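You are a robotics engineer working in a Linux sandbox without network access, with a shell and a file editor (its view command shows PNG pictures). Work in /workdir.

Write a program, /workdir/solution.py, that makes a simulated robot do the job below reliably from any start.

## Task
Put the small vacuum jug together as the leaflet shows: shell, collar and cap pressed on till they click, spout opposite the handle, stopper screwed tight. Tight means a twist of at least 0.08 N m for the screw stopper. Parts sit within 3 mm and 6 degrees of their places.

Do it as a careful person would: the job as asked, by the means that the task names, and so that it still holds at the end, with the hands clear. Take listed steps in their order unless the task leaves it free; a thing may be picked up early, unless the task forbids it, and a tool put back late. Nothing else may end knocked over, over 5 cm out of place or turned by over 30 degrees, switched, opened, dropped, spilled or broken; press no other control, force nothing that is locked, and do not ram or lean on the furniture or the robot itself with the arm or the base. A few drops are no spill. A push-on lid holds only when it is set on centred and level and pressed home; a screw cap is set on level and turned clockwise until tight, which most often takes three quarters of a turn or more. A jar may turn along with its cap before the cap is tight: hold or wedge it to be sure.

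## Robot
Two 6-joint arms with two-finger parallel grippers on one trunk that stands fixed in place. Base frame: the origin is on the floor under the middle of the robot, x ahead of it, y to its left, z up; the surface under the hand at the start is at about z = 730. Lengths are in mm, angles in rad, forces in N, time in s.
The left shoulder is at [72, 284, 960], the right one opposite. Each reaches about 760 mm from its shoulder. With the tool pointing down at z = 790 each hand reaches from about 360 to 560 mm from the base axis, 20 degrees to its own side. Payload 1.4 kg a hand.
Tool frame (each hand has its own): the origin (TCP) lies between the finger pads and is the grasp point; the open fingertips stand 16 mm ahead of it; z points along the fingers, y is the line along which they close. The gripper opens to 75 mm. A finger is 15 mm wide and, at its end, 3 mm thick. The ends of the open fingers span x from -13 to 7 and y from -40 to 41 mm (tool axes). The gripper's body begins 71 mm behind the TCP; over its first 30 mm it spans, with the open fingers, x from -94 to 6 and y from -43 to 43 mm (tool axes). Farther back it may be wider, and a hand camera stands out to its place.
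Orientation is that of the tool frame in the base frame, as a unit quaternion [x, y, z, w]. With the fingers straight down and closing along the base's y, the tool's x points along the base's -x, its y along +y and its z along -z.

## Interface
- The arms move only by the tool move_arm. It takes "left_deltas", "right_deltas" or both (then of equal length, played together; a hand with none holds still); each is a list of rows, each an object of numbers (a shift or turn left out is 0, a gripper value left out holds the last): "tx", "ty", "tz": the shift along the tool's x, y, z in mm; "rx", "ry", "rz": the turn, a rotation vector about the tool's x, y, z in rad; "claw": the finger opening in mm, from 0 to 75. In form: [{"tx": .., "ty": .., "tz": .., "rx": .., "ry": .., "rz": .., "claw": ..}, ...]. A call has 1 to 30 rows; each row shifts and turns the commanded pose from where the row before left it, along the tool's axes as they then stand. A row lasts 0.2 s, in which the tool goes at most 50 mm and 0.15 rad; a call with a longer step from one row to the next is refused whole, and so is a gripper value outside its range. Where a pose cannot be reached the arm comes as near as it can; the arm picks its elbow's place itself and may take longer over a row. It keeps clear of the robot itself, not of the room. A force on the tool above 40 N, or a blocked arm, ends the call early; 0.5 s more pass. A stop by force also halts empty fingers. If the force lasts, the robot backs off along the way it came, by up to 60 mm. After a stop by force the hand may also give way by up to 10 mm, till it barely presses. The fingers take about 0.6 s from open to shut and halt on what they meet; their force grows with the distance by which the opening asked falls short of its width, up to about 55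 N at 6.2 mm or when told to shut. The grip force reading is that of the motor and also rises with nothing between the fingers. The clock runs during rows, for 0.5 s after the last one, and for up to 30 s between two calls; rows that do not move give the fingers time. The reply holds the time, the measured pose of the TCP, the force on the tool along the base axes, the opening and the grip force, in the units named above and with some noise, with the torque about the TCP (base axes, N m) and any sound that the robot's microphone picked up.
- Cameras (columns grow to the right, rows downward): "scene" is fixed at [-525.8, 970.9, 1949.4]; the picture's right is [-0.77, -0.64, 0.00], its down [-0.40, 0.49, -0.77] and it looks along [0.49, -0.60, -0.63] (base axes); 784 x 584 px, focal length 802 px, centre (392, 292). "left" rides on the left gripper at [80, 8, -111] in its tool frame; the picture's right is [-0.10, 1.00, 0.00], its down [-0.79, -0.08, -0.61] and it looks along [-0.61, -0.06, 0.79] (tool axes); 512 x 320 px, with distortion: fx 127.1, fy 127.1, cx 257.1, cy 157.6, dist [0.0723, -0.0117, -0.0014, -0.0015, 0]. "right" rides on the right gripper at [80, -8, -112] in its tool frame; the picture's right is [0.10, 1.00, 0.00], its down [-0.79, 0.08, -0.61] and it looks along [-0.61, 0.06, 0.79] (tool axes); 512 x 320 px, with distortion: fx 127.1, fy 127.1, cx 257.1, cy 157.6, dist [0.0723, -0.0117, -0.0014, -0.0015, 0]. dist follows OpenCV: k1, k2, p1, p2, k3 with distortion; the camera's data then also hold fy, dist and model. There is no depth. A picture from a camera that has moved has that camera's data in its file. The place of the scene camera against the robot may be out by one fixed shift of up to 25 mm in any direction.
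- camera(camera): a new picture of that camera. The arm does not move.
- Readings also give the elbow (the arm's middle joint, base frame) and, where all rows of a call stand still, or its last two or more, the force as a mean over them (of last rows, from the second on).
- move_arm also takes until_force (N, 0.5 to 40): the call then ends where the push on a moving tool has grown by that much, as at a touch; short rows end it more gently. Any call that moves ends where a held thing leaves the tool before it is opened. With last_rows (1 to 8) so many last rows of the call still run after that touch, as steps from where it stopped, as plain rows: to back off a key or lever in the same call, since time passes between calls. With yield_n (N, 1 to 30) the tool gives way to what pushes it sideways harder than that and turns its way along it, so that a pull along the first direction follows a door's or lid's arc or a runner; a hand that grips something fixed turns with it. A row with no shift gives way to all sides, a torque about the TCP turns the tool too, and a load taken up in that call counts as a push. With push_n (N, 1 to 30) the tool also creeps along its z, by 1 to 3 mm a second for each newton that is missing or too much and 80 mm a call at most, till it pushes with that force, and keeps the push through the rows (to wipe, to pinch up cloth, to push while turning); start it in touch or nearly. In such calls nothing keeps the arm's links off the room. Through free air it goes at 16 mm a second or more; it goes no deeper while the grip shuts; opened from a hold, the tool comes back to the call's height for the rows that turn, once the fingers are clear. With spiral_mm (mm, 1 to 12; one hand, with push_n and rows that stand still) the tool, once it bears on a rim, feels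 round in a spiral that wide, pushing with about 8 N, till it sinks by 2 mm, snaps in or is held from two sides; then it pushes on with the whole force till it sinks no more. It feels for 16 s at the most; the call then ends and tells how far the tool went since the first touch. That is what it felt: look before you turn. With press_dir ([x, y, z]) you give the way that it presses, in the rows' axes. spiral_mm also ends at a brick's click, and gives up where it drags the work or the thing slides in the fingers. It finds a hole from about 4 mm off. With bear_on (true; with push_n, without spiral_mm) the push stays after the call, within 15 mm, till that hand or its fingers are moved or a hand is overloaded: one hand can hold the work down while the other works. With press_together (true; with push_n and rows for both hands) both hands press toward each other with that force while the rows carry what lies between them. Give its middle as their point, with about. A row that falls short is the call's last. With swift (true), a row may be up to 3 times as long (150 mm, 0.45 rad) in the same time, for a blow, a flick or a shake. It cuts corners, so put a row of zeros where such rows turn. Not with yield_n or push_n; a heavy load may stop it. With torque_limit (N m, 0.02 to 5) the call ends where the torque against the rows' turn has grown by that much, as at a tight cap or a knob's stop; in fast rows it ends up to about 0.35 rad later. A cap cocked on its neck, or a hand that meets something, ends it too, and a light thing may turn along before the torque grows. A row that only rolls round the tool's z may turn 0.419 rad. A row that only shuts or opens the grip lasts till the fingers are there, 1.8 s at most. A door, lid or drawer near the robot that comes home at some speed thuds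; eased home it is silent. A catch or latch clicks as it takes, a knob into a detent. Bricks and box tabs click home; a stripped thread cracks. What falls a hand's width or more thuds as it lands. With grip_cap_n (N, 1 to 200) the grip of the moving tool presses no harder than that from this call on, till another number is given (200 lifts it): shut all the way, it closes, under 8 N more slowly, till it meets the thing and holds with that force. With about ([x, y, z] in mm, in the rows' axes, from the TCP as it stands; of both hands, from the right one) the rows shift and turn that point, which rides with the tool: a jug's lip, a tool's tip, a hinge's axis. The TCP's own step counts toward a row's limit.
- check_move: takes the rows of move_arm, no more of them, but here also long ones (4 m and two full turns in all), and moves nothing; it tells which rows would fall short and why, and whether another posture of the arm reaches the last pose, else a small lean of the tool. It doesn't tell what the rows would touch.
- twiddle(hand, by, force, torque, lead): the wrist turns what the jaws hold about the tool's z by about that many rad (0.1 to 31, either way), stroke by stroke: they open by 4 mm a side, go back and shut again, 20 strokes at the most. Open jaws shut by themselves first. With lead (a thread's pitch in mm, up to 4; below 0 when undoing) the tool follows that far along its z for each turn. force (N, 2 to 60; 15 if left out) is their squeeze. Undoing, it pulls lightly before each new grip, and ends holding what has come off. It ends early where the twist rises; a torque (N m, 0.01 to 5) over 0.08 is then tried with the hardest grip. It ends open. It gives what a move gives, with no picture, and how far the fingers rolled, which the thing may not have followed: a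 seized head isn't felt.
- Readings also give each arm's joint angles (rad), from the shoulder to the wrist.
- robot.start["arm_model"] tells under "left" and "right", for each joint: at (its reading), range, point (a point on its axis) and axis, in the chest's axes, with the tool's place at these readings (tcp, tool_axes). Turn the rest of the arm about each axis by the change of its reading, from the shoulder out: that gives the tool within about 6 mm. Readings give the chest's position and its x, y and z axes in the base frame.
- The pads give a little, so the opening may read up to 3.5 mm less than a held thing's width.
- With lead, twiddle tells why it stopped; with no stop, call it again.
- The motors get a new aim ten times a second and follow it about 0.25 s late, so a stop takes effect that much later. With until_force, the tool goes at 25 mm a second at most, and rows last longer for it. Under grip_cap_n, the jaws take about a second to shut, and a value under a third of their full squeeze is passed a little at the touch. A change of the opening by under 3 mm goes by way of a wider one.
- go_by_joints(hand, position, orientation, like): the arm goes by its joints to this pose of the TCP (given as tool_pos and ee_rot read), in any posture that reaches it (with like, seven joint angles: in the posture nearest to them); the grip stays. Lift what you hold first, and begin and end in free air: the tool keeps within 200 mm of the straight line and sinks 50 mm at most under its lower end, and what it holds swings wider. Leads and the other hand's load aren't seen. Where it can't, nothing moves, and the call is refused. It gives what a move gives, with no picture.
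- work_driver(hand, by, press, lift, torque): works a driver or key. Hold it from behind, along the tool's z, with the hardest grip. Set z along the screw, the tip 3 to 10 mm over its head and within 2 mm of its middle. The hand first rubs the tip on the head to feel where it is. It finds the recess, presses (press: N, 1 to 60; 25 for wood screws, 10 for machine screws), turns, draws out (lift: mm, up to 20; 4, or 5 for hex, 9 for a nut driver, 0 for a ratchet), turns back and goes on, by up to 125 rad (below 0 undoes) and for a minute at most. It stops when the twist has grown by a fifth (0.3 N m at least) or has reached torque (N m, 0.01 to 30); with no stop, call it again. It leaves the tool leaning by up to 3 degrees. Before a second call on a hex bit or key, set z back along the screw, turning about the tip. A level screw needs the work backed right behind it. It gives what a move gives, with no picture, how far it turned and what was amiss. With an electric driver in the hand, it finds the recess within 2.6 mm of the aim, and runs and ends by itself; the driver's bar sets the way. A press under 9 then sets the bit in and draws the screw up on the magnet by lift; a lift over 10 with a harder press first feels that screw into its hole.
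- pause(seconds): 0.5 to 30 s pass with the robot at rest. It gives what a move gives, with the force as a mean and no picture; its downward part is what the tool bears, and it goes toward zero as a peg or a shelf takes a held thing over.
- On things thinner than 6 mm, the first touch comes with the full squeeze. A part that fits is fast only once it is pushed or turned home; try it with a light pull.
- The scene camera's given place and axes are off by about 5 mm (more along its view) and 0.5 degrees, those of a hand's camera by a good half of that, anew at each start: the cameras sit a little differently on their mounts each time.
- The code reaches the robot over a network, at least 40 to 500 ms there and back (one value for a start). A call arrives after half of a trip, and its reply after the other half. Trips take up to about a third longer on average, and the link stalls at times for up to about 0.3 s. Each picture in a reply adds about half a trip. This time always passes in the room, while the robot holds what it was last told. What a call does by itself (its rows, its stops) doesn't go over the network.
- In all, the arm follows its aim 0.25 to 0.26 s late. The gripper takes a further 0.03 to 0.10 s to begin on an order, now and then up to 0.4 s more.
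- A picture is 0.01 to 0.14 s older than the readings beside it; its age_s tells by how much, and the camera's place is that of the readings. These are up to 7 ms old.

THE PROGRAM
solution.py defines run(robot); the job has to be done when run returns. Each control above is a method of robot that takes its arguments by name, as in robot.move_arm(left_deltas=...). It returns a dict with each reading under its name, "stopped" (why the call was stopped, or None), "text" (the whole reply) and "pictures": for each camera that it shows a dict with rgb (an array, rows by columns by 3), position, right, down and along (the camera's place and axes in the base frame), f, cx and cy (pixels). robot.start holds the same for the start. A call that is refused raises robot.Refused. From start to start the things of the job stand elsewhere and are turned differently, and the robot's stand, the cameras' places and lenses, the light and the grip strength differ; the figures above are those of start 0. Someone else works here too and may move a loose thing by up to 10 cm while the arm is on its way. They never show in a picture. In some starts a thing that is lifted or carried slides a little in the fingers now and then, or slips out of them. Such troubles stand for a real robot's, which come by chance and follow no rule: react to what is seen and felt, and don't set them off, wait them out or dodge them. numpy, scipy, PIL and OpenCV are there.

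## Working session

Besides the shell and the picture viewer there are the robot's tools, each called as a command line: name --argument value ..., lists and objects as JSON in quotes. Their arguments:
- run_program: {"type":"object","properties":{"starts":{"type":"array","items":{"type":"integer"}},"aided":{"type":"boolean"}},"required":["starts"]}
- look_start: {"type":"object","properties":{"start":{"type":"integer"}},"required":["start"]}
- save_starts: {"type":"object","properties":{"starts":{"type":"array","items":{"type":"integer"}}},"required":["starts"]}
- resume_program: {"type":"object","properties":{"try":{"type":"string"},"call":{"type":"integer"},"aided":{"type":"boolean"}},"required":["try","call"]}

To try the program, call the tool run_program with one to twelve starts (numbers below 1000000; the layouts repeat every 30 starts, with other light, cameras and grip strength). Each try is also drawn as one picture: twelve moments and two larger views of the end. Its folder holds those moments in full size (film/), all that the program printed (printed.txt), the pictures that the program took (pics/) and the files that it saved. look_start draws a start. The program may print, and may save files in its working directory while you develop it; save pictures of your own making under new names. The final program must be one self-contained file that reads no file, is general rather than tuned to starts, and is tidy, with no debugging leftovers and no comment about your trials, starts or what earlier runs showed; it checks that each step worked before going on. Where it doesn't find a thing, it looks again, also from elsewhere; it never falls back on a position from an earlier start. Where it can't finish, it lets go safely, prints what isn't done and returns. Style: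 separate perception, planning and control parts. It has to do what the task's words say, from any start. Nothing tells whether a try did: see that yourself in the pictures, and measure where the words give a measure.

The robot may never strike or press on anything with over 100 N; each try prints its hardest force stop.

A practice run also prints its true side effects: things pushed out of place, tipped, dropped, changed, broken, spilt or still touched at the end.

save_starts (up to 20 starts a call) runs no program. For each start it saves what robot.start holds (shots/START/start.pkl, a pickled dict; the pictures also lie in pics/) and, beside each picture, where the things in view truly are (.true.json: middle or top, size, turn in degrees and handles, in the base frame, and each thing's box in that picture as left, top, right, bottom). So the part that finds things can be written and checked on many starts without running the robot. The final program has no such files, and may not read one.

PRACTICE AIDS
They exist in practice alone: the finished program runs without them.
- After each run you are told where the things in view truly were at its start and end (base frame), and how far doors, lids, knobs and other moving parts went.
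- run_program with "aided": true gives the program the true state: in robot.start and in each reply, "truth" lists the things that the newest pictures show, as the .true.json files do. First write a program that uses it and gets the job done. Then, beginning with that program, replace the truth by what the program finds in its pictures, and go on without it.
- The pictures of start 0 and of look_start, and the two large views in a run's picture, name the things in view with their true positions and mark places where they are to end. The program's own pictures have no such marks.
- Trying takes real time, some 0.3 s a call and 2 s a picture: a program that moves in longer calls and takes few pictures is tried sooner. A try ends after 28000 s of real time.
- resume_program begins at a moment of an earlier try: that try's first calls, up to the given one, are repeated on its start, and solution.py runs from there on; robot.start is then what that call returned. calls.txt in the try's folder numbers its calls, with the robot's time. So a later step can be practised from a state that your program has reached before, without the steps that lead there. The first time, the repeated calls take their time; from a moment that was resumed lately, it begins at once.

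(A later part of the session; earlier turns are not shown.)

```bash
cd /workdir; cat src/g_job.py
```

```text
# ======================================================================================
# Job
# ======================================================================================

SEEN = 0.33
SURVEY = 7
ATTEMPTS = 8
STEPS = list(PARTS)[1:]
FAULTS = (Trouble, ArithmeticError, LookupError, RuntimeError, ValueError)
SEATED = [0.7, 0.7, 0.3, 0.4 * DEG, 0.4 * DEG, 2 * DEG]
PRESSES = (4, 8, 12, 16, 21, 26)
SEARCH = [(0, 0), (0, 0)] + [r * np.array([np.cos(2.4 * k), np.sin(2.4 * k)]) for k, r in enumerate(np.linspace(0.7, 2.4, 10))]


class Job:
    """The leaflet's steps."""

    def __init__(self, robot):
        self.world = World(robot.start)
        self.arms = Arms(robot, self.world)
        self.screwed, self.done, self.hushed, self.mended = Thread(), [], 0, 0

    # ---- looking

    def look(self, *cameras):
        """Takes pictures into the filter. Gives, for each part in view, how well they bear it out."""
        support = {}
        for camera in cameras:
            for name, (value, _) in fit_picture(self.world, self.arms.picture(camera), list(self.world.parent)).items():
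                support[name] = max(value, support.get(name, 0))
        return support

    def confirm(self, name, *cameras):
        support = self.look(*cameras)
        if support.get(name, 0) < SEEN:
            raise Trouble("the %s is not where it should be" % name)
        return support

    def check_hold(self, name, hand, *cameras, slide=1.0):
        """Measures anew how the part lies in the fingers."""
        self.feel_hold(name, hand)
        self.world.loosen(name, slide * np.array([1, 0.1, 1, 0.3 * DEG, 1.2 * DEG, 0.3 * DEG]), PINCH)
        self.world.loosen_turn(name, slide * 1.3 * DEG)
        return self.confirm(name, *cameras, hand)

    def outlooks(self, search):
        """Takes the cameras to one place after another, and names the camera that is ready."""
        world, arms = self.world, self.arms
        for hand in HANDS:
            self.park(hand)
        yield "scene"
        for hand in HANDS:
            yield from (hand for q in survey_postures(world, hand) if arms.travel(hand, q))
            self.park(hand)
        for _ in range(8):
            point = search.next_place()
            hand = min(HANDS, key=lambda h: np.linalg.norm(point - world.kin[h].base))
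            self.park(OTHER[hand])
            points = point + 40 * np.vstack([np.eye(3)[:2], -np.eye(3)[:2]])
            if any(arms.travel(hand, q) for q in viewpoints(world, hand, points, distance=260, elevation=60 * DEG)):
                yield hand

    def find(self, *cameras, pictures=1):
        """Looks till the place of every part is known: first with the cameras as they stand, then from elsewhere."""
        world, search = self.world, Search(self.world)
        for camera in itertools.chain(cameras, self.outlooks(search)):
            search.add(self.arms.picture(camera))
            if len(search.album) >= pictures and not world.missing():
                break
        search.refit(fine=True)
        world.known = np.vstack([world.known] + [world.pose(name).p[:2] for name in world.loose()])

    def find_jug(self):
        """Looks for the jug round the place where it stood."""
        largest = max(self.world.jug(), key=lambda name: SHAPES[name].bound)
        if self.look("scene", *HANDS).get(largest, 0) < SEEN:
            for hand in HANDS:
                self.park(hand)
            self.world.loosen("foot", [45, 45, 0, 0, 0, 0])
            self.look("scene", *HANDS)

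    def feel_hold(self, name, hand):
        if self.world.gaps[hand] < SHUT or abs(self.world.gaps[hand] - PARTS[name].width + 1) > 3.5:
            raise Trouble("the fingers do not hold the %s" % name)

    def watch(self, hand, points, busy, elevation):
        """Brings a hand's camera to where it sees the points well, clear of the other arm's postures `busy`."""
        world, other = self.world, OTHER[hand]
        keep_off = np.vstack([world.arm_balls(other, Joints(q), OPEN) for q in busy])
        across = (world.tool(other, Joints(busy[-1])) @ world.mount[other]).p - points.mean(0)
        distance = 125 + 0.55 * np.ptp(points[:, 2])
        any(self.arms.travel(hand, q) for q in viewpoints(world, hand, points, across, keep_off, distance, elevation))

    def watch_seat(self, name, hand, busy):
        seat, ring = seat_of(self.world, name).p, 28 * np.vstack([np.eye(3)[:2], -np.eye(3)[:2]])
        top = np.clip(headroom(self.world, name) + 14, 0, 30) + SHAPES[name].height
        self.watch(hand, np.vstack([seat + ring, seat + ring + UP * top]), busy, (35 if name == "collar" else 20) * DEG)

    def inspect(self, name):
        """Looks at a part from near by till its handle or spout is found."""
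        world, across = self.world, None
        if name in world.missing():
            raise Trouble("cannot find the " + name)
        for _ in range(3):
            if name not in world.votes:
                return
            points = placed(world.pose(name), SHAPES[name].balls())[:, :3]
            hand = min(HANDS, key=lambda h: np.linalg.norm(points.mean(0) - world.kin[h].base))
            self.park(OTHER[hand])
            any(self.arms.travel(hand, q) for q in viewpoints(world, hand, points, across, distance=190, elevation=60 * DEG))
            self.confirm(name, hand)
            across = (world.tool(hand) @ world.mount[hand]).p - points.mean(0)
        if name in world.votes:
            raise Trouble("it is not clear which way the %s is turned" % name)

    # ---- moving

    def go(self, hand, goal, then=()):
        """Travels to a posture; the other arm first makes room for it and for the postures `then`."""
        world, other = self.world, OTHER[hand]
        load = Room(world, hand).load
        mine = np.vstack([np.vstack([world.arm_balls(hand, Joints(q), OPEN), placed(world.tool(hand, Joints(q)), load)])
                          for q in [*np.linspace(self.arms.read(hand), goal, 5)[1:], *then]])
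        if ball_gap(mine, world.arm_balls(other)) < 35:
            self.park(other)
        if not self.arms.travel(hand, goal):
            self.park(other)
            if not self.arms.travel(hand, goal, (22, 12, 6)):
                raise Trouble("no free way for the %s arm" % hand)

    def park(self, hand):
        if sweep(self.arms.read(hand), parked(self.world, hand)) > 30:
            self.arms.travel(hand, parked(self.world, hand), (22, 12, 6))

    def holding_at(self, name, hand, pose):
        """The tool's pose that gives the held part this pose."""
        return pose @ self.world.relative(hand, name)

    # ---- handling

    def grip(self, name, move):
        world, arms, hand = self.world, self.arms, move.hand

        def at(lift=0.0):
            return grasp(name, world.pose(name), move.azimuth, move.pitch).shifted(UP * lift)

        q = arms.posture(hand, at())
        arms.fingers(hand, opening(name))
        self.go(hand, Room(world, hand).raised(q, SHAPES[name].height - PARTS[name].tip + 30), [q])
        world.loosen(name, [2, 2, 0, 0, 0, 0])
        self.confirm(name, hand)
        arms.line(hand, at(9))
        arms.settle(hand, at(6), rounds=1)
        self.confirm(name, hand)
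        world.failed[hand].append(q)
        if not arms.settle(hand, at(), within=1.2) and np.linalg.norm(world.tool(hand).apply(PINCH) - at().apply(PINCH)) > 5:
            raise Trouble("the hand does not get to the %s" % name)
        arms.fingers(hand, 0)
        self.feel_hold(name, hand)
        tool, pose = world.tool(hand), world.pose(name)
        aside = (tool.local(pose.apply(UP * PARTS[name].tip))[1] + PARTS[name].aside) * tool.R[:, 1]
        world.put(name, hand, pose.shifted(-aside), [0.3, 0.6, 0.3, 0.2 * DEG, 0.2 * DEG, 1.5 * DEG])
        world.loosen(name, [1.2, 0, 1.2, 0.7 * DEG, 1.2 * DEG, 0.7 * DEG], PINCH)

    def take(self, name, move):
        arms, hand = self.arms, move.hand
        self.grip(name, move)
        arms.weight[hand] = PARTS[name].weight
        arms.follow(hand, [Room(self.world, hand).raised(arms.read(hand), 28)], 6)
        self.check_hold(name, hand)

    def let_go(self, name, hand, parent):
        world, arms = self.world, self.arms
        arms.weight[hand] = 0
        arms.relax(hand)
        pose = world.pose(name)
        arms.fingers(hand, opening(name))
        world.put(name, parent, pose, [1.5, 1.5, 2, 2 * DEG, 2 * DEG, 3 * DEG])
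        room, q = Room(world, hand), arms.read(hand)
        arms.follow(hand, [room.raised(q, h) for h in np.linspace(0, SHAPES[name].height - PARTS[name].tip + 28, 5)[1:]], 7)

    def put_down(self, name, hand, goal):
        """Stands the held part on the table."""
        arms = self.arms
        q = arms.posture(hand, self.holding_at(name, hand, goal))
        self.go(hand, Room(self.world, hand).raised(q, 28), [q])
        with contextlib.suppress(Trouble):
            self.check_hold(name, hand, slide=3)
        arms.settle(hand, self.holding_at(name, hand, goal.shifted(UP * 12)), within=2.5)
        for _ in range(3):
            arms.glide(hand, self.holding_at(name, hand, goal.shifted(-2 * UP)))
            if self.world.pose(name).p[2] < TABLE + 1:
                break
        self.let_go(name, hand, None)
        self.world.put_on_table(name, standing(self.world.pose(name).p, self.world.pose(name).yaw), 2)
        self.confirm(name, hand)

    # ---- setting a part on the jug

    def over_seat(self, name, turn, height):
        seat = seat_of(self.world, name)
        return Pose(seat.p + UP * height, seat.R if name == "collar" else turn)

    def height(self, name):
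        return self.world.pose(name).p[2] - seat_of(self.world, name).p[2]

    def past(self, name, gate):
        """From the gate to the part's point that has to pass it."""
        own, other, level = gate
        return self.world.pose(name).apply(UP * own) - self.world.pose(other).apply(UP * level)

    def bring(self, name, hand, turn):
        """Holds the part over the jug, with the other hand's camera looking on."""
        world, arms = self.world, self.arms
        clear = headroom(world, name) + 14
        high, low = (arms.posture(hand, self.holding_at(name, hand, self.over_seat(name, turn, h))) for h in (clear, 0))
        self.go(hand, high, [low])
        self.feel_hold(name, hand)
        self.watch_seat(name, OTHER[hand], [high, low])
        support = self.check_hold(name, hand, OTHER[hand], slide=3)
        if max(support.get(other, 0) for other in world.jug()) < SEEN:
            raise Trouble("the jug is not where it stood")
        if self.past(name, PARTS[name].gates[0])[2] > 20:
            arms.settle(hand, self.holding_at(name, hand, self.over_seat(name, turn, clear - 4)), world.relative(name, hand).p, 1.5)

    def tap(self, name, hand, turn, gate, offset, free, look):
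        """Aims the part at a gate from a little above, and dips it in."""
        world, arms = self.world, self.arms
        own, other, level = gate

        def start():
            goal = self.over_seat(name, turn, 0)
            goal.p = world.pose(other).apply(UP * level) + np.append(offset, -own)
            return arms.dipped(hand, arms.posture(hand, self.holding_at(name, hand, goal)), -7)

        def miss():
            _, points, axes = world.true_chain(hand, world.joints[hand])
            course = np.cross(axes[1], world.pose(name).apply(UP * own) - points[1])
            away = self.past(name, gate)
            return np.linalg.norm((away - course * away[2] / course[2])[:2] - offset) + max(0, abs(away[2] - 7) - 4)

        if self.past(name, gate)[2] > 12:
            arms.glide(hand, world.tool(hand, Joints(start())))
        elif self.past(name, gate)[2] < 3:
            arms.dip(hand, self.past(name, gate)[2] - 6)
        if look:
            arms.sway(hand, [start()], learn=0.6 * free)
            self.check_hold(name, hand, OTHER[hand])
        for turn_no in range(8):
            if miss() < (0.4 if free else 0.8) + 0.06 * turn_no:
                break
            arms.sway(hand, [start()], learn=0.45 if free else 0.2)
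        for _ in range(2):
            arms.dip(hand, self.past(name, gate)[2] + 6)
            if self.past(name, gate)[2] < -3:
                break

    def thread(self, name, hand, turn):
        """Takes the part through its gates."""
        gates = PARTS[name].gates
        misses = dict.fromkeys(gates, 0)
        while ahead := [gate for gate in gates if self.past(name, gate)[2] > -3]:
            gate = ahead[0]
            if misses[gate] == len(SEARCH):
                raise Trouble("the %s does not go on the %s" % (name, gate[1]))
            if misses[gate]:
                self.jostle(gate[1])
            self.tap(name, hand, turn, gate, np.array(SEARCH[misses[gate]]), gate is gates[0], gate is gates[0] or misses[gate])
            self.feel_hold(name, hand)
            misses[gate] += 1

    def jostle(self, name):
        """Allows for what a touch may have done to the jug."""
        self.world.loosen("foot", [0.7, 0.7, 0, 0, 0, 0.5 * DEG])
        if name == "liner":
            self.world.loosen(name, [0.2, 0.2, 0, 0.3 * DEG, 0.3 * DEG, 0])

    def sink(self, name, hand, turn, level=-2):
        """Lowers the part till it rests, or to a level above its seat."""
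        while (height := self.height(name)) > level + 3:
            self.arms.glide(hand, self.holding_at(name, hand, self.over_seat(name, turn, max(height - 16, level))))
            if height - self.height(name) < 1.5:
                break

    def press(self, name, hand, forces):
        """Bears on the part with growing force, till it clicks. Tells whether it has."""
        arms, q = self.arms, self.arms.read(hand)
        per_newton = arms.strain(hand, self.world.pose(name).p, -UP)
        with contextlib.suppress(Trouble):
            for before, force in zip((0,) + forces, forces):
                if not self.clicked:
                    arms.sway(hand, [q + per_newton * before, q + per_newton * force], 2, strength=1.1)
        return self.clicked

    def listen(self):
        self.hushed = len(self.arms.heard)

    @property
    def clicked(self):
        return "snap" in self.arms.heard[self.hushed:]

    def set_on(self, name, hand, turn):
        part = PARTS[name]
        self.bring(name, hand, turn)
        self.listen()
        self.thread(name, hand, turn)
        if name == "stopper":
            return self.start_thread(hand, turn)
        self.sink(name, hand, turn)
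        if name == "collar":
            self.aim_spout(hand)
        if part.clicks:
            if not self.press(name, hand, PRESSES):
                raise Trouble("the %s did not click" % name)
        else:
            if self.height(name) > 1.5:
                self.press(name, hand, (3,))
            self.check_hold(name, hand, OTHER[hand])
            if self.height(name) > 3.5:
                raise Trouble("the %s does not go down to its place" % name)
        self.let_go(name, hand, part.on)
        self.jostle(None)
        self.check_seat(name, hand, OTHER[hand])

    def aim_spout(self, hand):
        """Turns the collar, which lies loose on the neck, till its spout is opposite the handle."""
        for _ in range(3):
            self.check_hold("collar", hand, OTHER[hand])
            if self.clicked or abs(wrap(self.world.pose("collar").yaw - seat_of(self.world, "collar").yaw)) < 1.5 * DEG:
                return
            self.arms.glide(hand, self.holding_at("collar", hand, self.over_seat("collar", None, self.height("collar"))))

    def start_thread(self, hand, turn):
        """Lets the stopper go just above its thread, on which it centres itself."""
        self.sink("stopper", hand, turn, Thread.DEPTH + 4.5)
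        self.let_go("stopper", hand, "collar")
        self.check_thread(Thread.DEPTH, hand, OTHER[hand])

    def check_thread(self, height, *cameras):
        """Measures how high the stopper stands on its thread."""
        world, seat = self.world, seat_of(self.world, "stopper")
        world.put("stopper", "collar", seat.shifted(UP * height), [0.8, 0.8, 2, 1.5 * DEG, 1.5 * DEG, 0])
        self.confirm("stopper", *cameras)
        if world.pose("stopper").tilt > 4 * DEG or self.height("stopper") > Thread.DEPTH + 2.5:
            raise Trouble("the stopper does not sit on its thread")
        return self.height("stopper")

    def stroke(self, hand, pitch, azimuths, thread):
        """Grips the stopper and turns it till the wrist's range ends or it is tight. Gives the last azimuth."""
        world, arms, azimuth = self.world, self.arms, azimuths[0]
        arms.settle(hand, stopper_grasp(world, azimuth, pitch, thread.height))
        arms.fingers(hand, 0)
        self.feel_hold("stopper", hand)
        arms.weight[hand] = -thread.BEARING
        while azimuth > azimuths[-1] + 0.5 * DEG and not thread.tight:
            step = min(thread.step, azimuth - azimuths[-1])
            azimuth -= step
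            arms.follow(hand, [arms.posture(hand, stopper_grasp(world, azimuth, pitch, thread.height - 1))], 12)
            thread.note(step, arms.twist(hand, world.pose("stopper").p))
        arms.weight[hand] = 0
        arms.relax(hand)
        arms.fingers(hand, opening("stopper"))
        return azimuth

    def screw(self):
        """Screws the stopper down stroke by stroke."""
        world, arms, thread = self.world, self.arms, self.screwed
        hand, pitch, azimuths = plan_strokes(world)

        def postures(run):
            return [arms.posture(hand, stopper_grasp(world, azimuth, pitch, thread.height + 2)) for azimuth in run]

        busy = postures(azimuths)
        arms.fingers(hand, opening("stopper"))
        self.go(hand, Room(world, hand).raised(busy[0], 40), busy)
        self.watch_seat("stopper", OTHER[hand], busy[::2] + [busy[len(busy) // 2]])
        arms.follow(hand, busy[:1], 8)
        while not thread.tight:
            if thread.turned > 3 * thread.TURNS:
                raise Trouble("the stopper does not get tight")
            thread.seen(self.check_thread(thread.height, hand, OTHER[hand]))
            last = self.stroke(hand, pitch, azimuths, thread)
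            self.jostle(None)
            if not thread.tight:
                arms.follow(hand, postures(azimuths[azimuths > last - DEG][::-1]), 20)
        arms.follow(hand, [Room(world, hand).raised(arms.read(hand), 40)], 8)
        world.put("stopper", "collar", seat_of(world, "stopper"), [0.8, 0.8, 2, 1.5 * DEG, 1.5 * DEG, 0])
        self.check_seat("stopper", hand, OTHER[hand])

    def check_seat(self, name, *cameras):
        """Makes sure that the part sits in its place, and from then on takes it to be there."""
        world, part = self.world, PARTS[name]
        self.confirm(name, *cameras)
        pose, seat = world.pose(name), seat_of(world, name)
        if np.linalg.norm(pose.p - seat.p) > 3.5 or pose.tilt > 4 * DEG:
            raise Trouble("the %s does not sit in its place" % name)
        world.put(name, part.on, Pose(np.append((pose.p + seat.p)[:2] / 2, seat.p[2]), rot(UP * pose.yaw)), SEATED)

    def fit(self, name):
        if name in self.world.jug():
            return self.reseat(name)
        for needed in (name, "collar") if name == "shell" else (name,):
            self.inspect(needed)
        for _ in range(3):
            move, last = plan_move(self.world, name)
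            self.take(name, move)
            if last:
                return self.set_on(name, move.hand, move.goal.R)
            self.put_down(name, move.hand, move.goal)
        raise Trouble("the %s cannot be brought to the jug" % name)

    def place_foot(self):
        self.inspect("foot")
        move = plan_site(self.world)
        if move is not None:
            self.take("foot", move)
            self.put_down("foot", move.hand, move.goal)

    # ---- putting things right

    def withdraw(self, name, hand):
        """Lifts a held part straight off the jug."""
        world = self.world
        if name not in world.jug() and "foot" in world.jug() and PARTS[name].on in world.parent:
            lift = headroom(world, name) + 14 - self.height(name)
            if lift > 0 and np.linalg.norm((world.pose(name).p - seat_of(world, name).p)[:2]) < 40:
                self.arms.relax(hand)
                self.arms.glide(hand, world.tool(hand).shifted(UP * lift))

    def reseat(self, name):
        """Looks again at a part that was let go on the jug; if it does not sit right, it is set on anew."""
        world, part = self.world, PARTS[name]
        if name == "stopper":
            return None
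        world.loosen(name, [2, 2, 3, 4 * DEG, 4 * DEG, 2 * DEG])
        for hand in HANDS:
            self.park(OTHER[hand])
            self.watch_seat(name, hand, [self.arms.read(OTHER[hand])])
            self.look(hand)
        with contextlib.suppress(Trouble):
            return self.check_seat(name, hand)
        if part.clicks and self.clicked:
            return world.put(name, part.on, self.over_seat(name, rot(UP * world.pose(name).yaw), 0), SEATED)
        move = plan_regrip(world, name, world.pose(name))
        self.grip(name, move)
        self.arms.weight[move.hand] = part.weight
        self.withdraw(name, move.hand)
        return self.set_on(name, move.hand, rot(UP * move.goal.yaw))

    def press_shoulder(self):
        """Presses the shell on the foot with the open fingertips, beside the collar."""
        world, arms = self.world, self.arms
        pose = seat_of(world, "collar").shifted(-44 * UP)
        move = plan_regrip(world, "collar", pose)
        hand, tool = move.hand, grasp("collar", pose, move.azimuth, move.pitch)
        top = max(world.pose(name).p[2] + SHAPES[name].height for name in world.jug())
        above = tool.shifted(UP * (top + 15 - pose.p[2] - PARTS["collar"].tip))
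        arms.fingers(hand, OPEN)
        self.go(hand, Room(world, hand).raised(arms.posture(hand, tool), above.p[2] - tool.p[2]), [arms.posture(hand, tool)])
        self.confirm("shell", hand)
        arms.settle(hand, above, rounds=2)
        arms.glide(hand, tool)
        self.press("shell", hand, PRESSES[:4])
        arms.relax(hand)
        arms.glide(hand, above)

    def press_again(self, name):
        """Grips a part that has come loose on the jug, turns it right and presses it home."""
        move = plan_regrip(self.world, name, self.world.pose(name))
        self.grip(name, move)
        self.arms.glide(move.hand, self.holding_at(name, move.hand, self.over_seat(name, rot(UP * move.goal.yaw), 0)))
        self.press(name, move.hand, PRESSES)
        self.let_go(name, move.hand, PARTS[name].on)
        self.check_seat(name, move.hand)

    def mend(self):
        """A pop tells that a joint has come apart: presses the joints one by one till one clicks."""
        while self.arms.heard.count("pop") > self.mended:
            self.listen()
            for name in ("shell", "collar", "cap"):
                if name in self.world.jug() and not self.clicked:
                    self.press_shoulder() if name == "shell" else self.press_again(name)
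            self.mended += 1

    def free_hands(self):
        """Puts down what a hand still holds, and takes both hands up and away from the parts."""
        world, arms = self.world, self.arms
        for hand in HANDS:
            arms.relax(hand)
            for name in [name for name, parent in world.parent.items() if parent == hand]:
                if world.gaps[hand] < SHUT:
                    arms.weight[hand] = 0
                    world.forget(name)
                elif name in self.done or PARTS[name].clicks and self.clicked and self.height(name) < 4:
                    self.let_go(name, hand, PARTS[name].on)
                else:
                    self.withdraw(name, hand)
                    self.find_jug() if len(world.jug()) > 1 else self.find(hand, OTHER[hand], "scene")
                    self.put_down(name, hand, plan_set_aside(world, name, hand))
            if SHUT < world.gaps[hand] < OPEN - 2:
                arms.fingers(hand, min(OPEN, world.gaps[hand] + 16))
            room = Room(world, hand)
            if room.clearance(arms.read(hand)) < 10:
                arms.follow(hand, [room.raised(arms.read(hand), height) for height in (15, 30, 45)], 8)
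            arms.fingers(hand, OPEN)

    def recover(self, name, afresh):
        """After a trouble: frees the hands, and finds out anew where the jug and the part are."""
        world = self.world
        self.free_hands()
        if afresh:
            world.doubt()
        if len(world.jug()) > 1:
            self.find_jug()
        if name in world.loose():
            world.forget(name)
        self.find(*sorted(HANDS, key=lambda hand: world.tool(hand).p[2]), "scene", pictures=SURVEY + 3 if afresh else 1)

    # ---- the whole job

    def step(self, name):
        self.find("scene")
        if name == "buffer":
            self.place_foot()
        if name not in self.done:
            self.fit(name)
            if name == "stopper":
                self.screw()
            self.done.append(name)
        self.mend()

    def insist(self, name):
        """Does a step, and after a trouble puts things right and tries again."""
        self.world.failed = {hand: [] for hand in HANDS}
        for attempt in range(ATTEMPTS):
            try:
                if attempt:
                    self.recover(name, afresh=attempt % 3 == 0)
                return self.step(name)
            except FAULTS as trouble:
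                print("Trouble with the %s: %s" % (name, trouble))
        raise Trouble("gave up on the " + name)

    def clear_hands(self):
        for action in self.free_hands, *(functools.partial(self.park, hand) for hand in HANDS):
            with contextlib.suppress(*FAULTS):
                action()

    def work(self):
        self.find(pictures=SURVEY)
        for name in STEPS:
            self.insist(name)


def run(robot):
    job = Job(robot)
    try:
        job.work()
    except FAULTS as trouble:
        print("Stopped: %s" % trouble)
    job.clear_hands()
    left = [name for name in STEPS if name not in job.done]
    print("Not done: " + ", ".join(left) if left else "The jug is put together.")
```

```bash
cd /workdir; cat src/f_control.py; cat src/b_world.py
```

```text
# ======================================================================================
# Control
# ======================================================================================

class Arms:
    """Moves the arms by their joints. The aim leads each joint by what friction and load hold back."""

    FRICTION = np.array([[0.4, 0.2, 0.3, 0.6, 0.7, 0.6], [0, 0.11, 0.11, 0.12, 0.12, 0]]) * DEG
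    STIFFNESS = np.array([80, 80, 80, 10, 10, 10]) * 1000.0

    def __init__(self, robot, world):
        self.robot, self.world = robot, world
        self.aim = {hand: world.kin[hand].at.copy() for hand in HANDS}
        self.command = {hand: world.kin[hand].tool for hand in HANDS}
        self.load = {hand: np.zeros(6) for hand in HANDS}
        self.weight = {hand: 0.0 for hand in HANDS}
        self.reply, self.heard = robot.start, []

    def take(self, reply):
        self.reply = reply
        self.heard += [sound.strip() for line in reply["text"].splitlines() if line.startswith("heard:")
                       for sound in line[6:].split(",")]
        for hand in HANDS:
            self.world.note_tool(hand, Pose(reply[hand + "_tool_pos"], Rotation.from_quat(reply[hand + "_ee_rot"]).as_matrix()))
            self.world.gaps[hand] = reply[hand + "_finger_gap"]
        return reply

    def read(self, hand):
        return self.world.joints[hand].q

    def friction(self, hand, q):
        """How far friction lets each joint lag; it grows with the weight on the joint."""
        return self.FRICTION[0] + self.FRICTION[1] * np.abs(self.world.weight_torques(hand, q))

    def holding(self, hand, q):
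        """The aim that holds the arm, with what it carries, at a posture."""
        tool, points, axes = self.world.kin[hand].chain(q)
        return q + self.load[hand] + np.cross(axes, tool.p - points)[:, 2] * self.weight[hand] / self.STIFFNESS

    def picture(self, camera):
        return self.world.stamp(Picture(camera, self.robot.camera(camera=camera)["pictures"][camera]))

    def play(self, hand, aims, claws=None, **options):
        """Sends one row for each aim, or more where the step is too long for a row. Tells if all were reached."""
        kin, rows = self.world.kin[hand], []
        for aim, claw in zip(aims, claws or [None] * len(aims)):
            step = self.command[hand].inv() @ kin.forward(aim)
            count = 1 + int(max(np.linalg.norm(step.p) / 42, np.linalg.norm(rotvec(step.R)) / 0.13))
            for q in np.linspace(self.aim[hand], aim, count + 1)[1:]:
                step = self.command[hand].inv() @ kin.forward(q)
                shift, turn = np.round(step.p, 1), np.round(rotvec(step.R), 4)
                self.command[hand] = self.command[hand] @ Pose(shift, rot(turn))
                rows.append(dict(zip(("tx", "ty", "tz", "rx", "ry", "rz"), np.r_[shift, turn].tolist())))
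                if claw is not None:
                    rows[-1]["claw"] = float(np.clip(claw, 0, OPEN))
            self.aim[hand] = np.array(aim)
        for first in range(0, len(rows), 30):
            try:
                reply = self.take(self.robot.move_arm(**{hand + "_deltas": rows[first:first + 30]}, **options))
            except self.robot.Refused as refusal:
                reply = {"stopped": str(refusal)}
            if reply["stopped"] or "out of reach" in reply["text"]:
                self.take_over(hand)
                if reply["stopped"]:
                    raise Trouble(reply["stopped"])
                return False
        return True

    def take_over(self, hand):
        """After a stop the robot's aim is its own: sets it to where the arm stands."""
        self.aim[hand] = self.within(hand, self.holding(hand, self.read(hand)))
        pose = self.command[hand] = self.world.kin[hand].forward(self.aim[hand])
        with contextlib.suppress(self.robot.Refused):
            self.take(self.robot.go_by_joints(hand=hand, position=pose.p.tolist(),
                                              orientation=Rotation.from_matrix(pose.R).as_quat().tolist()))

    def within(self, hand, q):
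        kin = self.world.kin[hand]
        return np.clip(q, kin.limits[:, 0] + 0.004, kin.limits[:, 1] - 0.004)

    def follow(self, hand, way, pace=30, **options):
        """Goes through postures at `pace` mm a row."""
        points = [self.read(hand)]
        for q in way:
            points += list(np.linspace(points[-1], q, 2 + int(sweep(points[-1], q) / pace))[1:])
            if pace > 12 and q is not way[-1]:
                points.append(q)
        aims, side = [], np.clip((self.aim[hand] - self.holding(hand, points[0])) / self.friction(hand, points[0]), -1, 1)
        for before, q in zip(points, points[1:]):
            side = np.clip(side + (q - before) / (0.08 * DEG), -1, 1)
            aims.append(self.within(hand, self.holding(hand, q) + 0.9 * side * self.friction(hand, q)))
        return self.play(hand, aims + aims[-1:], **options)

    def travel(self, hand, goal, margins=(22,)):
        """Goes to a posture if there is a free way to it."""
        room, self.load[hand] = Room(self.world, hand), np.clip(self.load[hand], -0.5 * DEG, 0.5 * DEG)
        way = next(filter(None, (room.path(goal, margin) for margin in margins)), None)
        return way is not None and self.follow(hand, way)

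    def posture(self, hand, tool):
        q = self.world.reading_for(hand, tool)
        if q is None or self.world.kin[hand].slack(q) < 0:
            raise Trouble("a pose is out of the %s arm's reach" % hand)
        return q

    def straight(self, hand, tool, pace):
        """Postures every `pace` mm on the straight way to a pose."""
        start = self.world.tool(hand)
        turn = rotvec(tool.R @ start.R.T)
        count = 1 + int((np.linalg.norm(tool.p - start.p) + 200 * np.linalg.norm(turn)) / pace)
        return [self.posture(hand, Pose(start.p + s * (tool.p - start.p), rot(s * turn) @ start.R))
                for s in np.arange(1, count + 1) / count]

    def line(self, hand, tool, pace=8):
        return self.follow(hand, self.straight(hand, tool, pace), 12)

    def sway(self, hand, way, cycles=3, lead=0.0, learn=False, strength=1.35, **options):
        """Goes slowly through postures while the aims swing about them, so that the joints don't stick."""
        goal, course = way[-1], way[-1] - way[max(len(way) - 3, 0)]
        way = np.array([self.holding(hand, q) for q in way]) + lead
        count = 4 * cycles
        swing = (-1.0) ** (np.arange(count) // 2) * np.minimum(strength, 0.65 + 0.065 * np.arange(count)[::-1])
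        along = np.linspace(0, len(way) - 1, count - 2)
        points = np.stack([np.interp(along, range(len(way)), joint) for joint in way.T], 1)
        points = np.vstack([points, way[-1], way[-1]])
        friction = self.friction(hand, goal)
        points += 0.3 * friction * np.clip(course / (1.5 * DEG), -1, 1)
        aims = points + swing[:, None] * friction * self.world.kin[hand].signs * [1, 1, -1, 1, -1, 1]
        self.world.joints[hand] = Joints(self.read(hand))
        done = self.play(hand, [self.within(hand, q) for q in np.vstack([aims, points[-2:]])], **options)
        if done and learn:
            self.load[hand] = np.clip(self.load[hand] + learn * (goal - self.read(hand)), -2.5 * DEG, 2.5 * DEG)
        return done

    def settle(self, hand, tool, point=PINCH, within=0.8, rounds=5):
        """Brings the point (in the tool's frame) to where the pose has it, and learns the joints' load."""
        for turn in range(rounds):
            self.sway(hand, [self.posture(hand, tool)], learn=0.8 if turn < 2 else 0.5)
            if np.linalg.norm((self.world.tool(hand).apply(point) - tool.apply(point)) * [1, 1, 0.6]) < within:
                return True
        return False

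    def dipped(self, hand, q, depth):
        """The posture with the shoulder alone turned so that the tool is lower by `depth`."""
        tool, points, axes = self.world.kin[hand].chain(q)
        return q - np.eye(6)[1] * depth / np.cross(axes[1], tool.p - points[1])[2]

    def dip(self, hand, depth):
        """Lowers the tool by the shoulder alone. The other joints stay stuck, so its course is exact."""
        goal = self.dipped(hand, self.read(hand), depth)
        lead = np.sign(goal - self.read(hand)) * self.friction(hand, goal)
        aims = np.tile(self.aim[hand], (5, 1))
        aims[:, 1] = np.linspace(self.holding(hand, self.read(hand)) + lead / 2, self.holding(hand, goal) + lead, 4)[[0, 1, 2, 3, 3], 1]
        return self.play(hand, list(aims))

    def glide(self, hand, tool, strength=1.0, **options):
        """Takes the tool straight to a pose, swaying."""
        way = self.straight(hand, tool, 10)
        return self.sway(hand, [self.read(hand)] + way, 2 + len(way) // 2, strength=strength, **options)

    def relax(self, hand):
        """Takes the strain out of the joints."""
        aim = self.within(hand, self.holding(hand, self.read(hand)))
        self.play(hand, list(np.linspace(self.aim[hand], aim, 4)[1:]))

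    def strain(self, hand, point, force, torque=np.zeros(3)):
        """The lead of the aim at which the arm bears on a point with a force (N) and a torque (N mm)."""
        _, points, axes = self.world.true_chain(hand, self.world.joints[hand])
        return (np.cross(axes, point - points) @ force + axes @ torque) / self.STIFFNESS

    def twist(self, hand, axis):
        """The torque (N m) that resists a clockwise turn about an upright axis through a point."""
        lever = (self.world.tool(hand).p - axis) / 1000
        return self.reply[hand + "_ft_torque"][2] + np.cross(lever, self.reply[hand + "_ft_force"])[2]

    def fingers(self, hand, gap, force=30):
        self.play(hand, [self.aim[hand]] * 3, [gap] * 3, grip_cap_n=force)
        return self.world.gaps[hand]


class Thread:
    """Follows the screwing of the stopper. Near the end its seal is squeezed, and then it meets a firm stop.

    The steps grow small there, since a twist of twice TIGHT would wrench the collar off.
    The hand bears down with BEARING newtons, so that the table holds the jug.
    """

    DEPTH, TURNS, TIGHT, BEARING = 6.0, 3 * np.pi, 0.19, 5.0

    def __init__(self):
        self.turned, self.twists, self.tight = 0.0, [], False

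    @property
    def height(self):
        return self.DEPTH * max(1 - self.turned / self.TURNS, 0)

    @property
    def step(self):
        if self.rise(3) > 0.07:
            return 1 * DEG
        return 3 * DEG if self.rise(1) > 0.08 or self.turned > self.TURNS - 45 * DEG else 12 * DEG

    def rise(self, count):
        """By how much the last twists exceed those of the free run, which are the joints' friction."""
        return np.mean(self.twists[-count:]) - np.median(self.twists[:36]) if len(self.twists) > 4 else 0.0

    def seen(self, height):
        if abs(height - self.height) > 2.5:
            self.turned = self.TURNS * np.clip(1 - height / self.DEPTH, 0, 1)

    def note(self, step, twist):
        self.turned += step
        self.twists.append(twist)
        self.tight = self.height < 1.5 and self.rise(1) > self.TIGHT and self.rise(5) > 0.09

# ======================================================================================
# Perception
# ======================================================================================

class Picture:
    """One camera picture with its lens, and the pose that the robot gave for it."""

    def __init__(self, camera, data):
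        self.camera, self.rgb = camera, np.asarray(data["rgb"])
        self.given = Pose(data["position"], nearest_rotation(np.array([data["right"], data["down"], data["along"]]).T))
        self.focal = np.array([data["f"], data.get("fy", data["f"])], float)
        self.centre = np.array([data["cx"], data["cy"]], float)
        self.dist = np.array(data.get("dist", np.zeros(5)), float)
        self.size = np.array(self.rgb.shape[1::-1])
        self.smooth = cv2.GaussianBlur(self.rgb.astype(np.float32), (0, 0), 0.6)
        self.light = cv2.GaussianBlur((self.rgb.astype(np.float32) / 255) ** 2.2, (0, 0), 0.6)
        self.edges = edge_maps(self)
        self.joints, self.gaps = {}, {}

    def project(self, local):
        """Pixels of points given in the camera's frame."""
        depth = np.maximum(local[..., 2], 1e-3)
        x, y = local[..., 0] / depth, local[..., 1] / depth
        k1, k2, p1, p2, k3 = self.dist
        r2 = np.minimum(x * x + y * y, 5.0)
        gain = 1 + r2 * (k1 + r2 * (k2 + r2 * k3))
        return np.stack([x * gain + 2 * p1 * x * y + p2 * (r2 + 2 * x * x),
                         y * gain + p1 * (r2 + 2 * y * y) + 2 * p2 * x * y], -1) * self.focal + self.centre

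    def shows(self, local, border=4):
        pixels = self.project(local)
        return (((pixels >= border) & (pixels < self.size - 1 - border)).all(-1)
                & (local[..., 2] > 0.47 * np.linalg.norm(local, axis=-1)))

    def light_at(self, pixels):
        return cv2.remap(self.light, pixels.astype(np.float32), None, cv2.INTER_CUBIC,
                         borderMode=cv2.BORDER_REPLICATE)


class Joints:
    """An arm's joint readings, with the side of its play on which each gear lies."""

    def __init__(self, q, before=None):
        self.q = q
        self.play = np.zeros(6) if before is None else np.clip(before.play + (q - before.q) / (0.25 * DEG), -1, 1)


LUG_TURNS = np.arange(120) * 3 * DEG


class World:
    """Kalman filter over the errors of the arms and cameras and the poses of the parts.

    A part's pose is held relative to its parent: the table (None), a hand or another part.
    Every frame is returned with the 6 x n matrix that maps the state's errors to its twist.
    """

    ARM_ERRORS = {  # name: (means, standard deviations)
        "zero": (0, np.array([1, 2, 2.5, 4, 3, 3]) * DEG),
        "sag": (np.array([0, 0.04, 0.03, 0.5, 0.55, 0]) * DEG, np.array([0, 0.05, 0.15, 0.3, 0.25, 0]) * DEG),
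        "play": (np.array([-0.11, -0.04, -0.02, -0.04, -0.09, -0.06]) * DEG, np.full(6, 0.04 * DEG)),
        "stray": (0, np.array([0.05, 0.05, 0.07, 0.1, 0.1, 0.1]) * DEG),
        "stand": (0, np.array([18, 18, 12, 1.5 * DEG, 1.5 * DEG, 0.1 * DEG])),
        "mount": (0, np.array([3, 2, 3, 0.3 * DEG, 0.3 * DEG, 0.3 * DEG])),
    }
    SCENE_ERROR = np.array([14, 14, 14, 0.5 * DEG, 0.5 * DEG, 0.5 * DEG])

    def __init__(self, start):
        names = [(h, k) for h in HANDS for k in self.ARM_ERRORS] + ["scene"] + list(SHAPES)
        self.slot = {name: slice(6 * i, 6 * i + 6) for i, name in enumerate(names)}
        self.x, spread = np.zeros(6 * len(names)), np.zeros(6 * len(names))
        for hand, (kind, (mean, deviation)) in itertools.product(HANDS, self.ARM_ERRORS.items()):
            self.x[self.slot[hand, kind]], spread[self.slot[hand, kind]] = mean, deviation
        spread[self.slot["scene"]] = self.SCENE_ERROR
        self.P, self.first_doubt = np.diag(spread ** 2), np.diag(spread ** 2)
        self.kin = {h: Kinematics(start["arm_model"][h], np.array(start["chest position"])) for h in HANDS}
        self.lens = {h: Picture(h, start["pictures"][h]) for h in HANDS}
        self.mount = {h: self.kin[h].tool.inv() @ self.lens[h].given for h in HANDS}
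        self.joints = {h: Joints(self.kin[h].at) for h in HANDS}
        self.gaps = {h: start[h + "_finger_gap"] for h in HANDS}
        self.parent, self.base, self.votes = {}, {}, {}
        self.known = np.zeros((0, 2))            # places where parts have stood, so where the table surely is
        self.failed = {h: [] for h in HANDS}     # postures of the grips that did not get the present step done

    # ---- arms

    def note_tool(self, hand, read):
        """Takes in a reading of the tool's pose; the stray errors change as the joints turn."""
        q, before = self.kin[hand].inverse(read), self.joints[hand]
        if q is None:
            return
        self.joints[hand] = Joints(q, before)
        s = self.slot[hand, "stray"]
        kept = np.exp(-np.abs(q - before.q) / (15 * DEG) - 0.01)
        self.x[s] *= kept
        self.P[s] *= kept[:, None]
        self.P[:, s] *= kept
        self.P[s, s] += np.diag((1 - kept ** 2) * self.ARM_ERRORS["stray"][1] ** 2)

    def weight_torques(self, hand, q):
        """Rough torques (N m) of the arm's own weight on its joints."""
        tool, points, axes = self.kin[hand].chain(q)
        centres = np.array([points[0], (points[1] + points[2]) / 2, (points[2] + points[3]) / 2,
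                            points[4], points[5], tool.apply([-44, 0, -100])])
        weights = np.array([0, 15, 10, 4.5, 4, 7])
        moments = np.cumsum((centres * weights[:, None])[::-1], 0)[::-1] - points * np.cumsum(weights[::-1])[::-1, None]
        return (moments[:, 0] * axes[:, 1] - moments[:, 1] * axes[:, 0]) / 1000

    def joint_errors(self, hand, joints):
        factors = {"zero": np.ones(6), "sag": self.weight_torques(hand, joints.q), "play": joints.play, "stray": np.ones(6)}
        return sum(self.x[self.slot[hand, k]] * f for k, f in factors.items()), factors

    def stand(self, hand):
        error, base = self.x[self.slot[hand, "stand"]], self.kin[hand].base
        return Pose(base + error[:3], rot(error[3:])) @ Pose(-base)

    def true_chain(self, hand, joints):
        tool, points, axes = self.kin[hand].chain(joints.q + self.joint_errors(hand, joints)[0])
        stand = self.stand(hand)
        return stand @ tool, stand.apply(points), axes @ stand.R.T

    def tool(self, hand, joints=None):
        return self.true_chain(hand, joints or self.joints[hand])[0]

    def reading_for(self, hand, tool):
        """The joint readings at which the tool truly has this pose, or None."""
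        q = self.kin[hand].inverse(self.stand(hand).inv() @ tool)
        if q is None:
            return None
        joints = Joints(q - self.x[self.slot[hand, "zero"]])
        joints.play = self.joints[hand].play
        return q - self.joint_errors(hand, joints)[0]

    def arm_balls(self, hand, joints=None, gap=None, seen_from_hand=False):
        tool, points, _ = self.true_chain(hand, joints or self.joints[hand])
        gripper = placed(tool, gripper_balls(self.gaps[hand] if gap is None else gap))
        return np.vstack([gripper[:-5] if seen_from_hand else gripper, link_balls(points)])

    # ---- frames

    def frame(self, name, joints):
        """World pose and twist matrix of the table (None), a hand or a part."""
        G = np.zeros((6, len(self.x)))
        if name is None:
            return Pose(), G
        if name in HANDS:
            tool, points, axes = self.true_chain(name, joints[name])
            twists = np.vstack([np.cross(axes, tool.p - points).T, axes.T])
            for kind, factor in self.joint_errors(name, joints[name])[1].items():
                G[:, self.slot[name, kind]] = twists * factor
            G[:, self.slot[name, "stand"]] = carry_twist(tool.p - points[0])
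            return tool, G
        return self.child(*self.frame(self.parent[name], joints), self.base[name], self.slot[name])

    def child(self, parent, G, base, slot):
        error = self.x[slot]
        pose = parent @ Pose(base.p + error[:3], rot(error[3:]) @ base.R)
        G = carry_twist(pose.p - parent.p) @ G
        G[:, slot] += np.kron(np.eye(2), parent.R)
        return pose, G

    def camera_frame(self, picture):
        if picture.camera == "scene":
            return self.child(*self.frame(None, None), picture.given, self.slot["scene"])
        hand = picture.camera
        return self.child(*self.frame(hand, picture.joints), self.mount[hand], self.slot[hand, "mount"])

    def stamp(self, picture):
        """Notes in a new picture how the arms stand."""
        if picture.camera in HANDS:
            self.note_tool(picture.camera, picture.given @ self.mount[picture.camera].inv())
        picture.joints, picture.gaps = dict(self.joints), dict(self.gaps)
        return picture

    # ---- parts

    def pose(self, name):
        return self.frame(name, self.joints)[0]

    def relative(self, name, other):
        return self.pose(other).inv() @ self.pose(name)

    def root(self, name):
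        """The hand that carries the part, or None if it rests on the table or on what does."""
        while name in self.parent:
            name = self.parent[name]
        return name

    def jug(self):
        """The foot and the parts that have been set on it."""
        return [name for name in self.parent if name == "foot" or self.parent[name] in PARTS]

    def put(self, name, parent, pose, spread):
        """Starts a part's estimate anew, at a world pose; the spread is in the parent's axes."""
        base = self.pose(parent).inv() @ pose
        s = self.slot[name]
        self.parent[name], self.base[name] = parent, base
        self.x[s], self.P[s], self.P[:, s] = 0, 0, 0
        self.P[s, s] = np.diag(np.square(spread))

    def put_on_table(self, name, pose, spread, lug_known=True):
        self.put(name, None, pose, [spread, spread, 0.2, 0.1 * DEG, 0.1 * DEG, 3 * DEG])
        if not lug_known and len(SHAPES[name].tube):
            self.votes[name] = np.zeros(len(LUG_TURNS))

    def loose(self):
        """The parts that rest on the table and bear nothing."""
        return [name for name, parent in self.parent.items() if parent is None and name not in self.parent.values()]

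    def missing(self):
        return [name for name in PARTS if name not in self.parent]

    def lug_found(self, name):
        return len(SHAPES[name].tube) > 0 and name not in self.votes

    def vote(self, name, votes):
        """Turns a part to where the pictures have shown its lug; once that is clear, the filter follows it."""
        total = self.votes[name] + votes
        best = total.argmax()
        self.base[name] = self.base[name] @ Pose(R=rot(UP * LUG_TURNS[best]))
        total = self.votes[name] = np.roll(total, -best)
        if total[0] > max(total[np.abs(wrap(LUG_TURNS)) > 20 * DEG].max(), 0) + 8:
            del self.votes[name]

    def loosen(self, name, spread, about=None):
        """Allows for a shift of the part, and for a turn about a point in its parent's frame."""
        s = self.slot[name]
        C = np.eye(6) if about is None else carry_twist(self.base[name].p - about)
        self.P[s, s] += C @ np.diag(np.square(spread)) @ C.T

    def loosen_turn(self, name, spread):
        """Allows for a turn of the part about its own axis."""
        twist = np.r_[0, 0, 0, spread * self.base[name].R[:, 2]]
        self.P[self.slot[name], self.slot[name]] += np.outer(twist, twist)

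    def forget(self, name):
        self.parent.pop(name, None)
        self.votes.pop(name, None)

    def doubt(self):
        """Gives up the loose parts, and much of what was learnt about the arms and cameras."""
        for name in self.loose():
            self.forget(name)
        self.P += 0.15 * self.first_doubt
        if "foot" in self.parent:
            self.loosen("foot", [12, 12, 0, 0, 0, 3 * DEG])

    def memory(self):
        return copy.deepcopy((self.x, self.P, self.parent, self.base, self.votes))

    def recall(self, memory):
        self.x, self.P, self.parent, self.base, self.votes = copy.deepcopy(memory)

    def update(self, evidence, rounds=4):
        """Iterated filter step. evidence(round) gives, at the present state, information and pull."""
        prior, eye = self.x.copy(), np.eye(len(self.x))
        for turn in range(rounds):
            information, pull = evidence(turn)
            gain = np.linalg.solve(eye + self.P @ information, self.P)
            self.x = prior + gain @ (pull + information @ (self.x - prior))
        self.P = (gain + gain.T) / 2


def carry_twist(shift):
    """Moves the reference point of a twist (shift, turn) by `shift`."""
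    matrix = np.eye(6)
    matrix[:3, 3:] = -skew(shift)
    return matrix
```

```bash
cd /workdir; cat dj.py; cat harness.py; cat rep.sh; cat t14.py
```

```text
"""dev harness round Job: logging, truth boot, saved states"""
from dv import *
from S import *
import resource, harness, pickle, sys, traceback, os, time
def fmt(v): return '['+' '.join('%.1f'%x for x in v)+']'
SAVE_AT=[]
class Dev(Job):
    def __init__(s,robot,state=None):
        s.out=open('out.txt','w',buffering=1); s.t0=time.time()
        if not hasattr(robot,'log'): os.system('cp -r /workdir/src /workdir/dj.py .')
        if state is None: s.rb=harness.Logged(robot); Job.__init__(s,s.rb)
        else:
            d,arms,n=pickle.load(open(state,'rb')); s.rb=harness.Logged(robot,n); s.__dict__.update(dict(done=[],hushed=0,mended=0),**d); s.world.__dict__.setdefault('votes',{}); s.world.__dict__.setdefault('failed',{h:[] for h in HANDS}); s.world.__dict__.setdefault('first_doubt',0*s.world.P); s.arms=Arms(s.rb,s.world); s.arms.__dict__.update(arms)
        A=s.arms; take=A.take
        def logged(reply):
            n=len(A.heard); r=take(reply); s.line(r,A.heard[n:])
            if s.rb.n in SAVE_AT: s.save(s.rb.n)
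            return r
        A.take=logged; play=A.play
        def played(hand,*a,**k): s.hand=hand; return play(hand,*a,**k)
        A.play=played; s.hand='left'
        fp=S.__dict__.setdefault('_fit',S.fit_picture)
        def fitted(W,pic,names,fine=True):
            if not fine: return fp(W,pic,names,False)
            if W is s.world: pass
            v=fp(W,pic,names)
            if W is s.world:
                if v: s.p('  look',pic.camera,' '.join('%s %.2f/%.1f'%(n[:4],*x) for n,x in v.items() if x[0]<.3 or W.parent.get(n) or n in('foot',getattr(s,'name',''))),s.held(),s.truth_of(getattr(s,'name','')))
                cv2.imwrite(f'o_{s.rb.n:03d}_{pic.camera}.jpg',overlay(W,pic,3 if pic.camera!='scene' else 2)[...,::-1])
            return v
        S.fit_picture=fitted
    def dump_prior(s,pic):
        W=s.world; f=sys._getframe(2); names=[]
        while f: names.append(f.f_code.co_name); f=f.f_back
        with open('priors.pk','ab') as o: pickle.dump((s.rb.n,pic.camera,getattr(s,'name',''),names[:4],{k:v for k,v in W.__dict__.items() if k!='lens'}),o)
    def p(s,*a): print('[%d]'%s.rb.n,*a,file=s.out)
    def truth_of(s,name):
        t=[t for t in s.rb.truth.values() if NAMES.get(t['name'])==name and t['call']==s.rb.n]
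        if not t or name not in s.world.parent: return ''
        t=t[0]; P=s.world.pose(name); c=P.apply([{'shell':22,'collar':8.5}.get(name,0),0,SHAPES[name].height/2])
        return '| true %s z%d-%d t%d err %s'%(fmt(t['centre'][:2]),*t['foot_top_z'],t['tilt'],fmt(c-t['centre']))+(' yaw %d err %.1f%s'%(t['yaw'],wrap(P.yaw-(t['yaw']+180*(name=='shell'))*DEG)/DEG,'?'*(name in s.world.votes)) if name in('shell','collar') else '')
    def held(s):
        W=s.world; o=''
        for n,p in W.parent.items():
            if p in HANDS or n==getattr(s,'name','') and p:
                P=W.pose(n)
                if PARTS[n].on in W.parent and np.linalg.norm((P.p-seat_of(W,n).p)[:2])<25: o+=' off%s lean%s'%(fmt(P.p-seat_of(W,n).p),fmt(P.R[:2,2]/DEG))
                if p in HANDS and sys._getframe(1).f_code.co_name=='fitted': r=W.relative(n,p).inv(); o+=' pinch%s'%fmt(r.apply(PINCH))
        return o
    def line(s,r,heard):
        f=sys._getframe(2); names=[]
        while f:
            if '/src/' in f.f_code.co_filename and f.f_code.co_name not in('play','run','fit','set_on','follow'): names.append(f.f_code.co_name)
            f=f.f_back
        h=s.hand; s.p('/'.join(names[:3][::-1]),h[0],s.held() or fmt(s.world.tool(h).apply(PINCH)),'F',fmt(r[h+'_ft_force']),'gap',r[h+'_finger_gap'],'STOP '+r['stopped'] if r['stopped'] else '','HEARD %s'%heard if heard else '')
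    def save(s,tag):
        d={k:v for k,v in s.__dict__.items() if k not in('out','rb','arms','t0')}
        pickle.dump((d,{k:v for k,v in s.arms.__dict__.items() if k not in('robot','world','take','play')},s.rb.n),open(f'state_{tag}.pk','wb')); s.p('STATE',tag,'t=%d cpu=%d rss=%d'%(time.time()-s.t0,time.process_time(),resource.getrusage(0).ru_maxrss/1024))
    def take(s,name,move):
        s.name=name; s.p('MOVE',name,move.hand,'pitch %d az %d'%(move.pitch/DEG,wrap(move.azimuth)/DEG),fmt(s.world.pose(name).p),'->',fmt(move.goal.p)); Job.take(s,name,move)
    def fit(s,name):
        s.save('pre_'+name); Job.fit(s,name); s.p('DONE',name)
    def note(s,t):
        k=getattr(s,'k',0); s.k=len(t.twists)
        s.p('#stroke turned %d'%(t.turned/DEG),' '.join('%d'%(100*x) for x in t.twists[k:]),t.tight,s.tr('shell','collar','stopper'))
    def tr(s,*names):
        o=''
        for t in s.rb.truth.values():
            n=NAMES.get(t['name'])
            if n and (not names or n in names): o+=' %s(%d,%d z%d-%d y%d t%d)'%(n[:4],*t['centre'][:2],*t['foot_top_z'],t['yaw'],t['tilt'])
        return o
    def stroke(s,hand,pitch,az,t): r=Job.stroke(s,hand,pitch,az,t); s.note(t); return r
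    def step(s,n):
        s.name=n
        try: Job.step(s,n)
        except Trouble as e: s.p('trouble',e,s.tr(n)); s.save('t%d'%s.rb.n); raise
        except Exception: s.p('CRASH',traceback.format_exc()); s.save('t%d'%s.rb.n); raise
    def recover(s,n,afresh=False):
        try: Job.recover(s,n,afresh); s.p('#recovered',s.errors())
        except Trouble as e: s.p('trouble in recover',e,s.tr(n)); raise
        except Exception: s.p('CRASH',traceback.format_exc()); raise
    def errors(s):
        T=truth_table(s.rb.truth.values()); W=s.world
        return ' '.join('%s:%s'%(n[:3],'%d'%np.linalg.norm((W.pose(n).p-T[n][0])[:2]) if n in W.parent and n in T else '-') for n in PARTS)
    def find(s,*a,**k):
        n=s.rb.n; Job.find(s,*a,**k)
        if s.rb.n>n+1: s.p('#found',s.errors())
def guarded(robot,f,state=None):
    j=Dev(robot,state)
    try: f(j)
    except Trouble as e: j.p('TROUBLE',e,j.tr(getattr(j,'name',''))); j.save('trouble')
    except Exception: j.p('CRASH',traceback.format_exc())

def whole(j): j.work(); j.clear_hands(); j.look('scene'); j.p('END',j.tr())
"""dev wrapper: logs every call for offline study"""
import pickle, zlib, numpy as np, time
class Logged:
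    def __init__(s,robot,first=0):
        s.robot=robot; s.start=robot.start; s.Refused=robot.Refused; s.n=first; s.f=open('log.pk','wb'); s.dump('start',{},robot.start); s.truth={}; s.note(robot.start)
    def dump(s,k,a,r): pickle.dump((k,a,r),s.f); s.f.flush()
    def note(s,r):
        for t in r.get('truth') or []: s.truth[t['name']]=dict(t,call=s.n)
    def __getattr__(s,k):
        def call(**a):
            r=getattr(s.robot,k)(**a); s.n+=1; s.dump(k,a,r); s.note(r); return r
        return call
def read_log(path):
    out=[]
    with open(path,'rb') as f:
        while True:
            try: out.append(pickle.load(f))
            except Exception: return out
#!/bin/bash
# rep.sh RUNNO : compact report
for d in $(ls -d runs/$1_start* | sort -V); do echo "== $d $(grep -c DONE $d/out.txt) $(grep STATE $d/out.txt | tail -1 | cut -d' ' -f1,4-) $(grep END $d/out.txt | grep -oE ' (shel|coll|stop|cap)\([^)]*\)' | sed -E 's/\(-?[0-9]+,-?[0-9]+//; s/\)//' | tr -d '\n') $(grep '#stroke.*True' $d/out.txt | cut -d' ' -f3,4)"; grep -E "TROUBLE|trouble |CRASH|HEARD.*(pop|thud|crack)|#recov|Error" $d/out.txt | cut -c1-${2:-170}; done
"""truth changes: python t14.py RUN FIRST FROM TO names..."""
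import sys
from harness import read_log
from geo import NAMES
L=read_log(f'runs/{sys.argv[1]}/log.pk'); first,a,b=map(int,sys.argv[2:5]); names=sys.argv[5:]; last={}
for i,(k,_,r) in enumerate(L):
    c=i+first; o=''
    for t in r.get('truth') or []:
        n=NAMES.get(t['name'])
        if n in names:
            v='%s(%d,%d z%d-%d y%d t%d)'%(n[:4],*t['centre'][:2],*t['foot_top_z'],t['yaw'],t['tilt'])
            if last.get(n)!=v and a<=c<=b: o+=' '+v
            if c>=a: last[n]=v
    h=[l for l in r['text'].splitlines() if l.startswith('heard')]
    if a<=c<=b and (o or h): print(c,o,*h)
```

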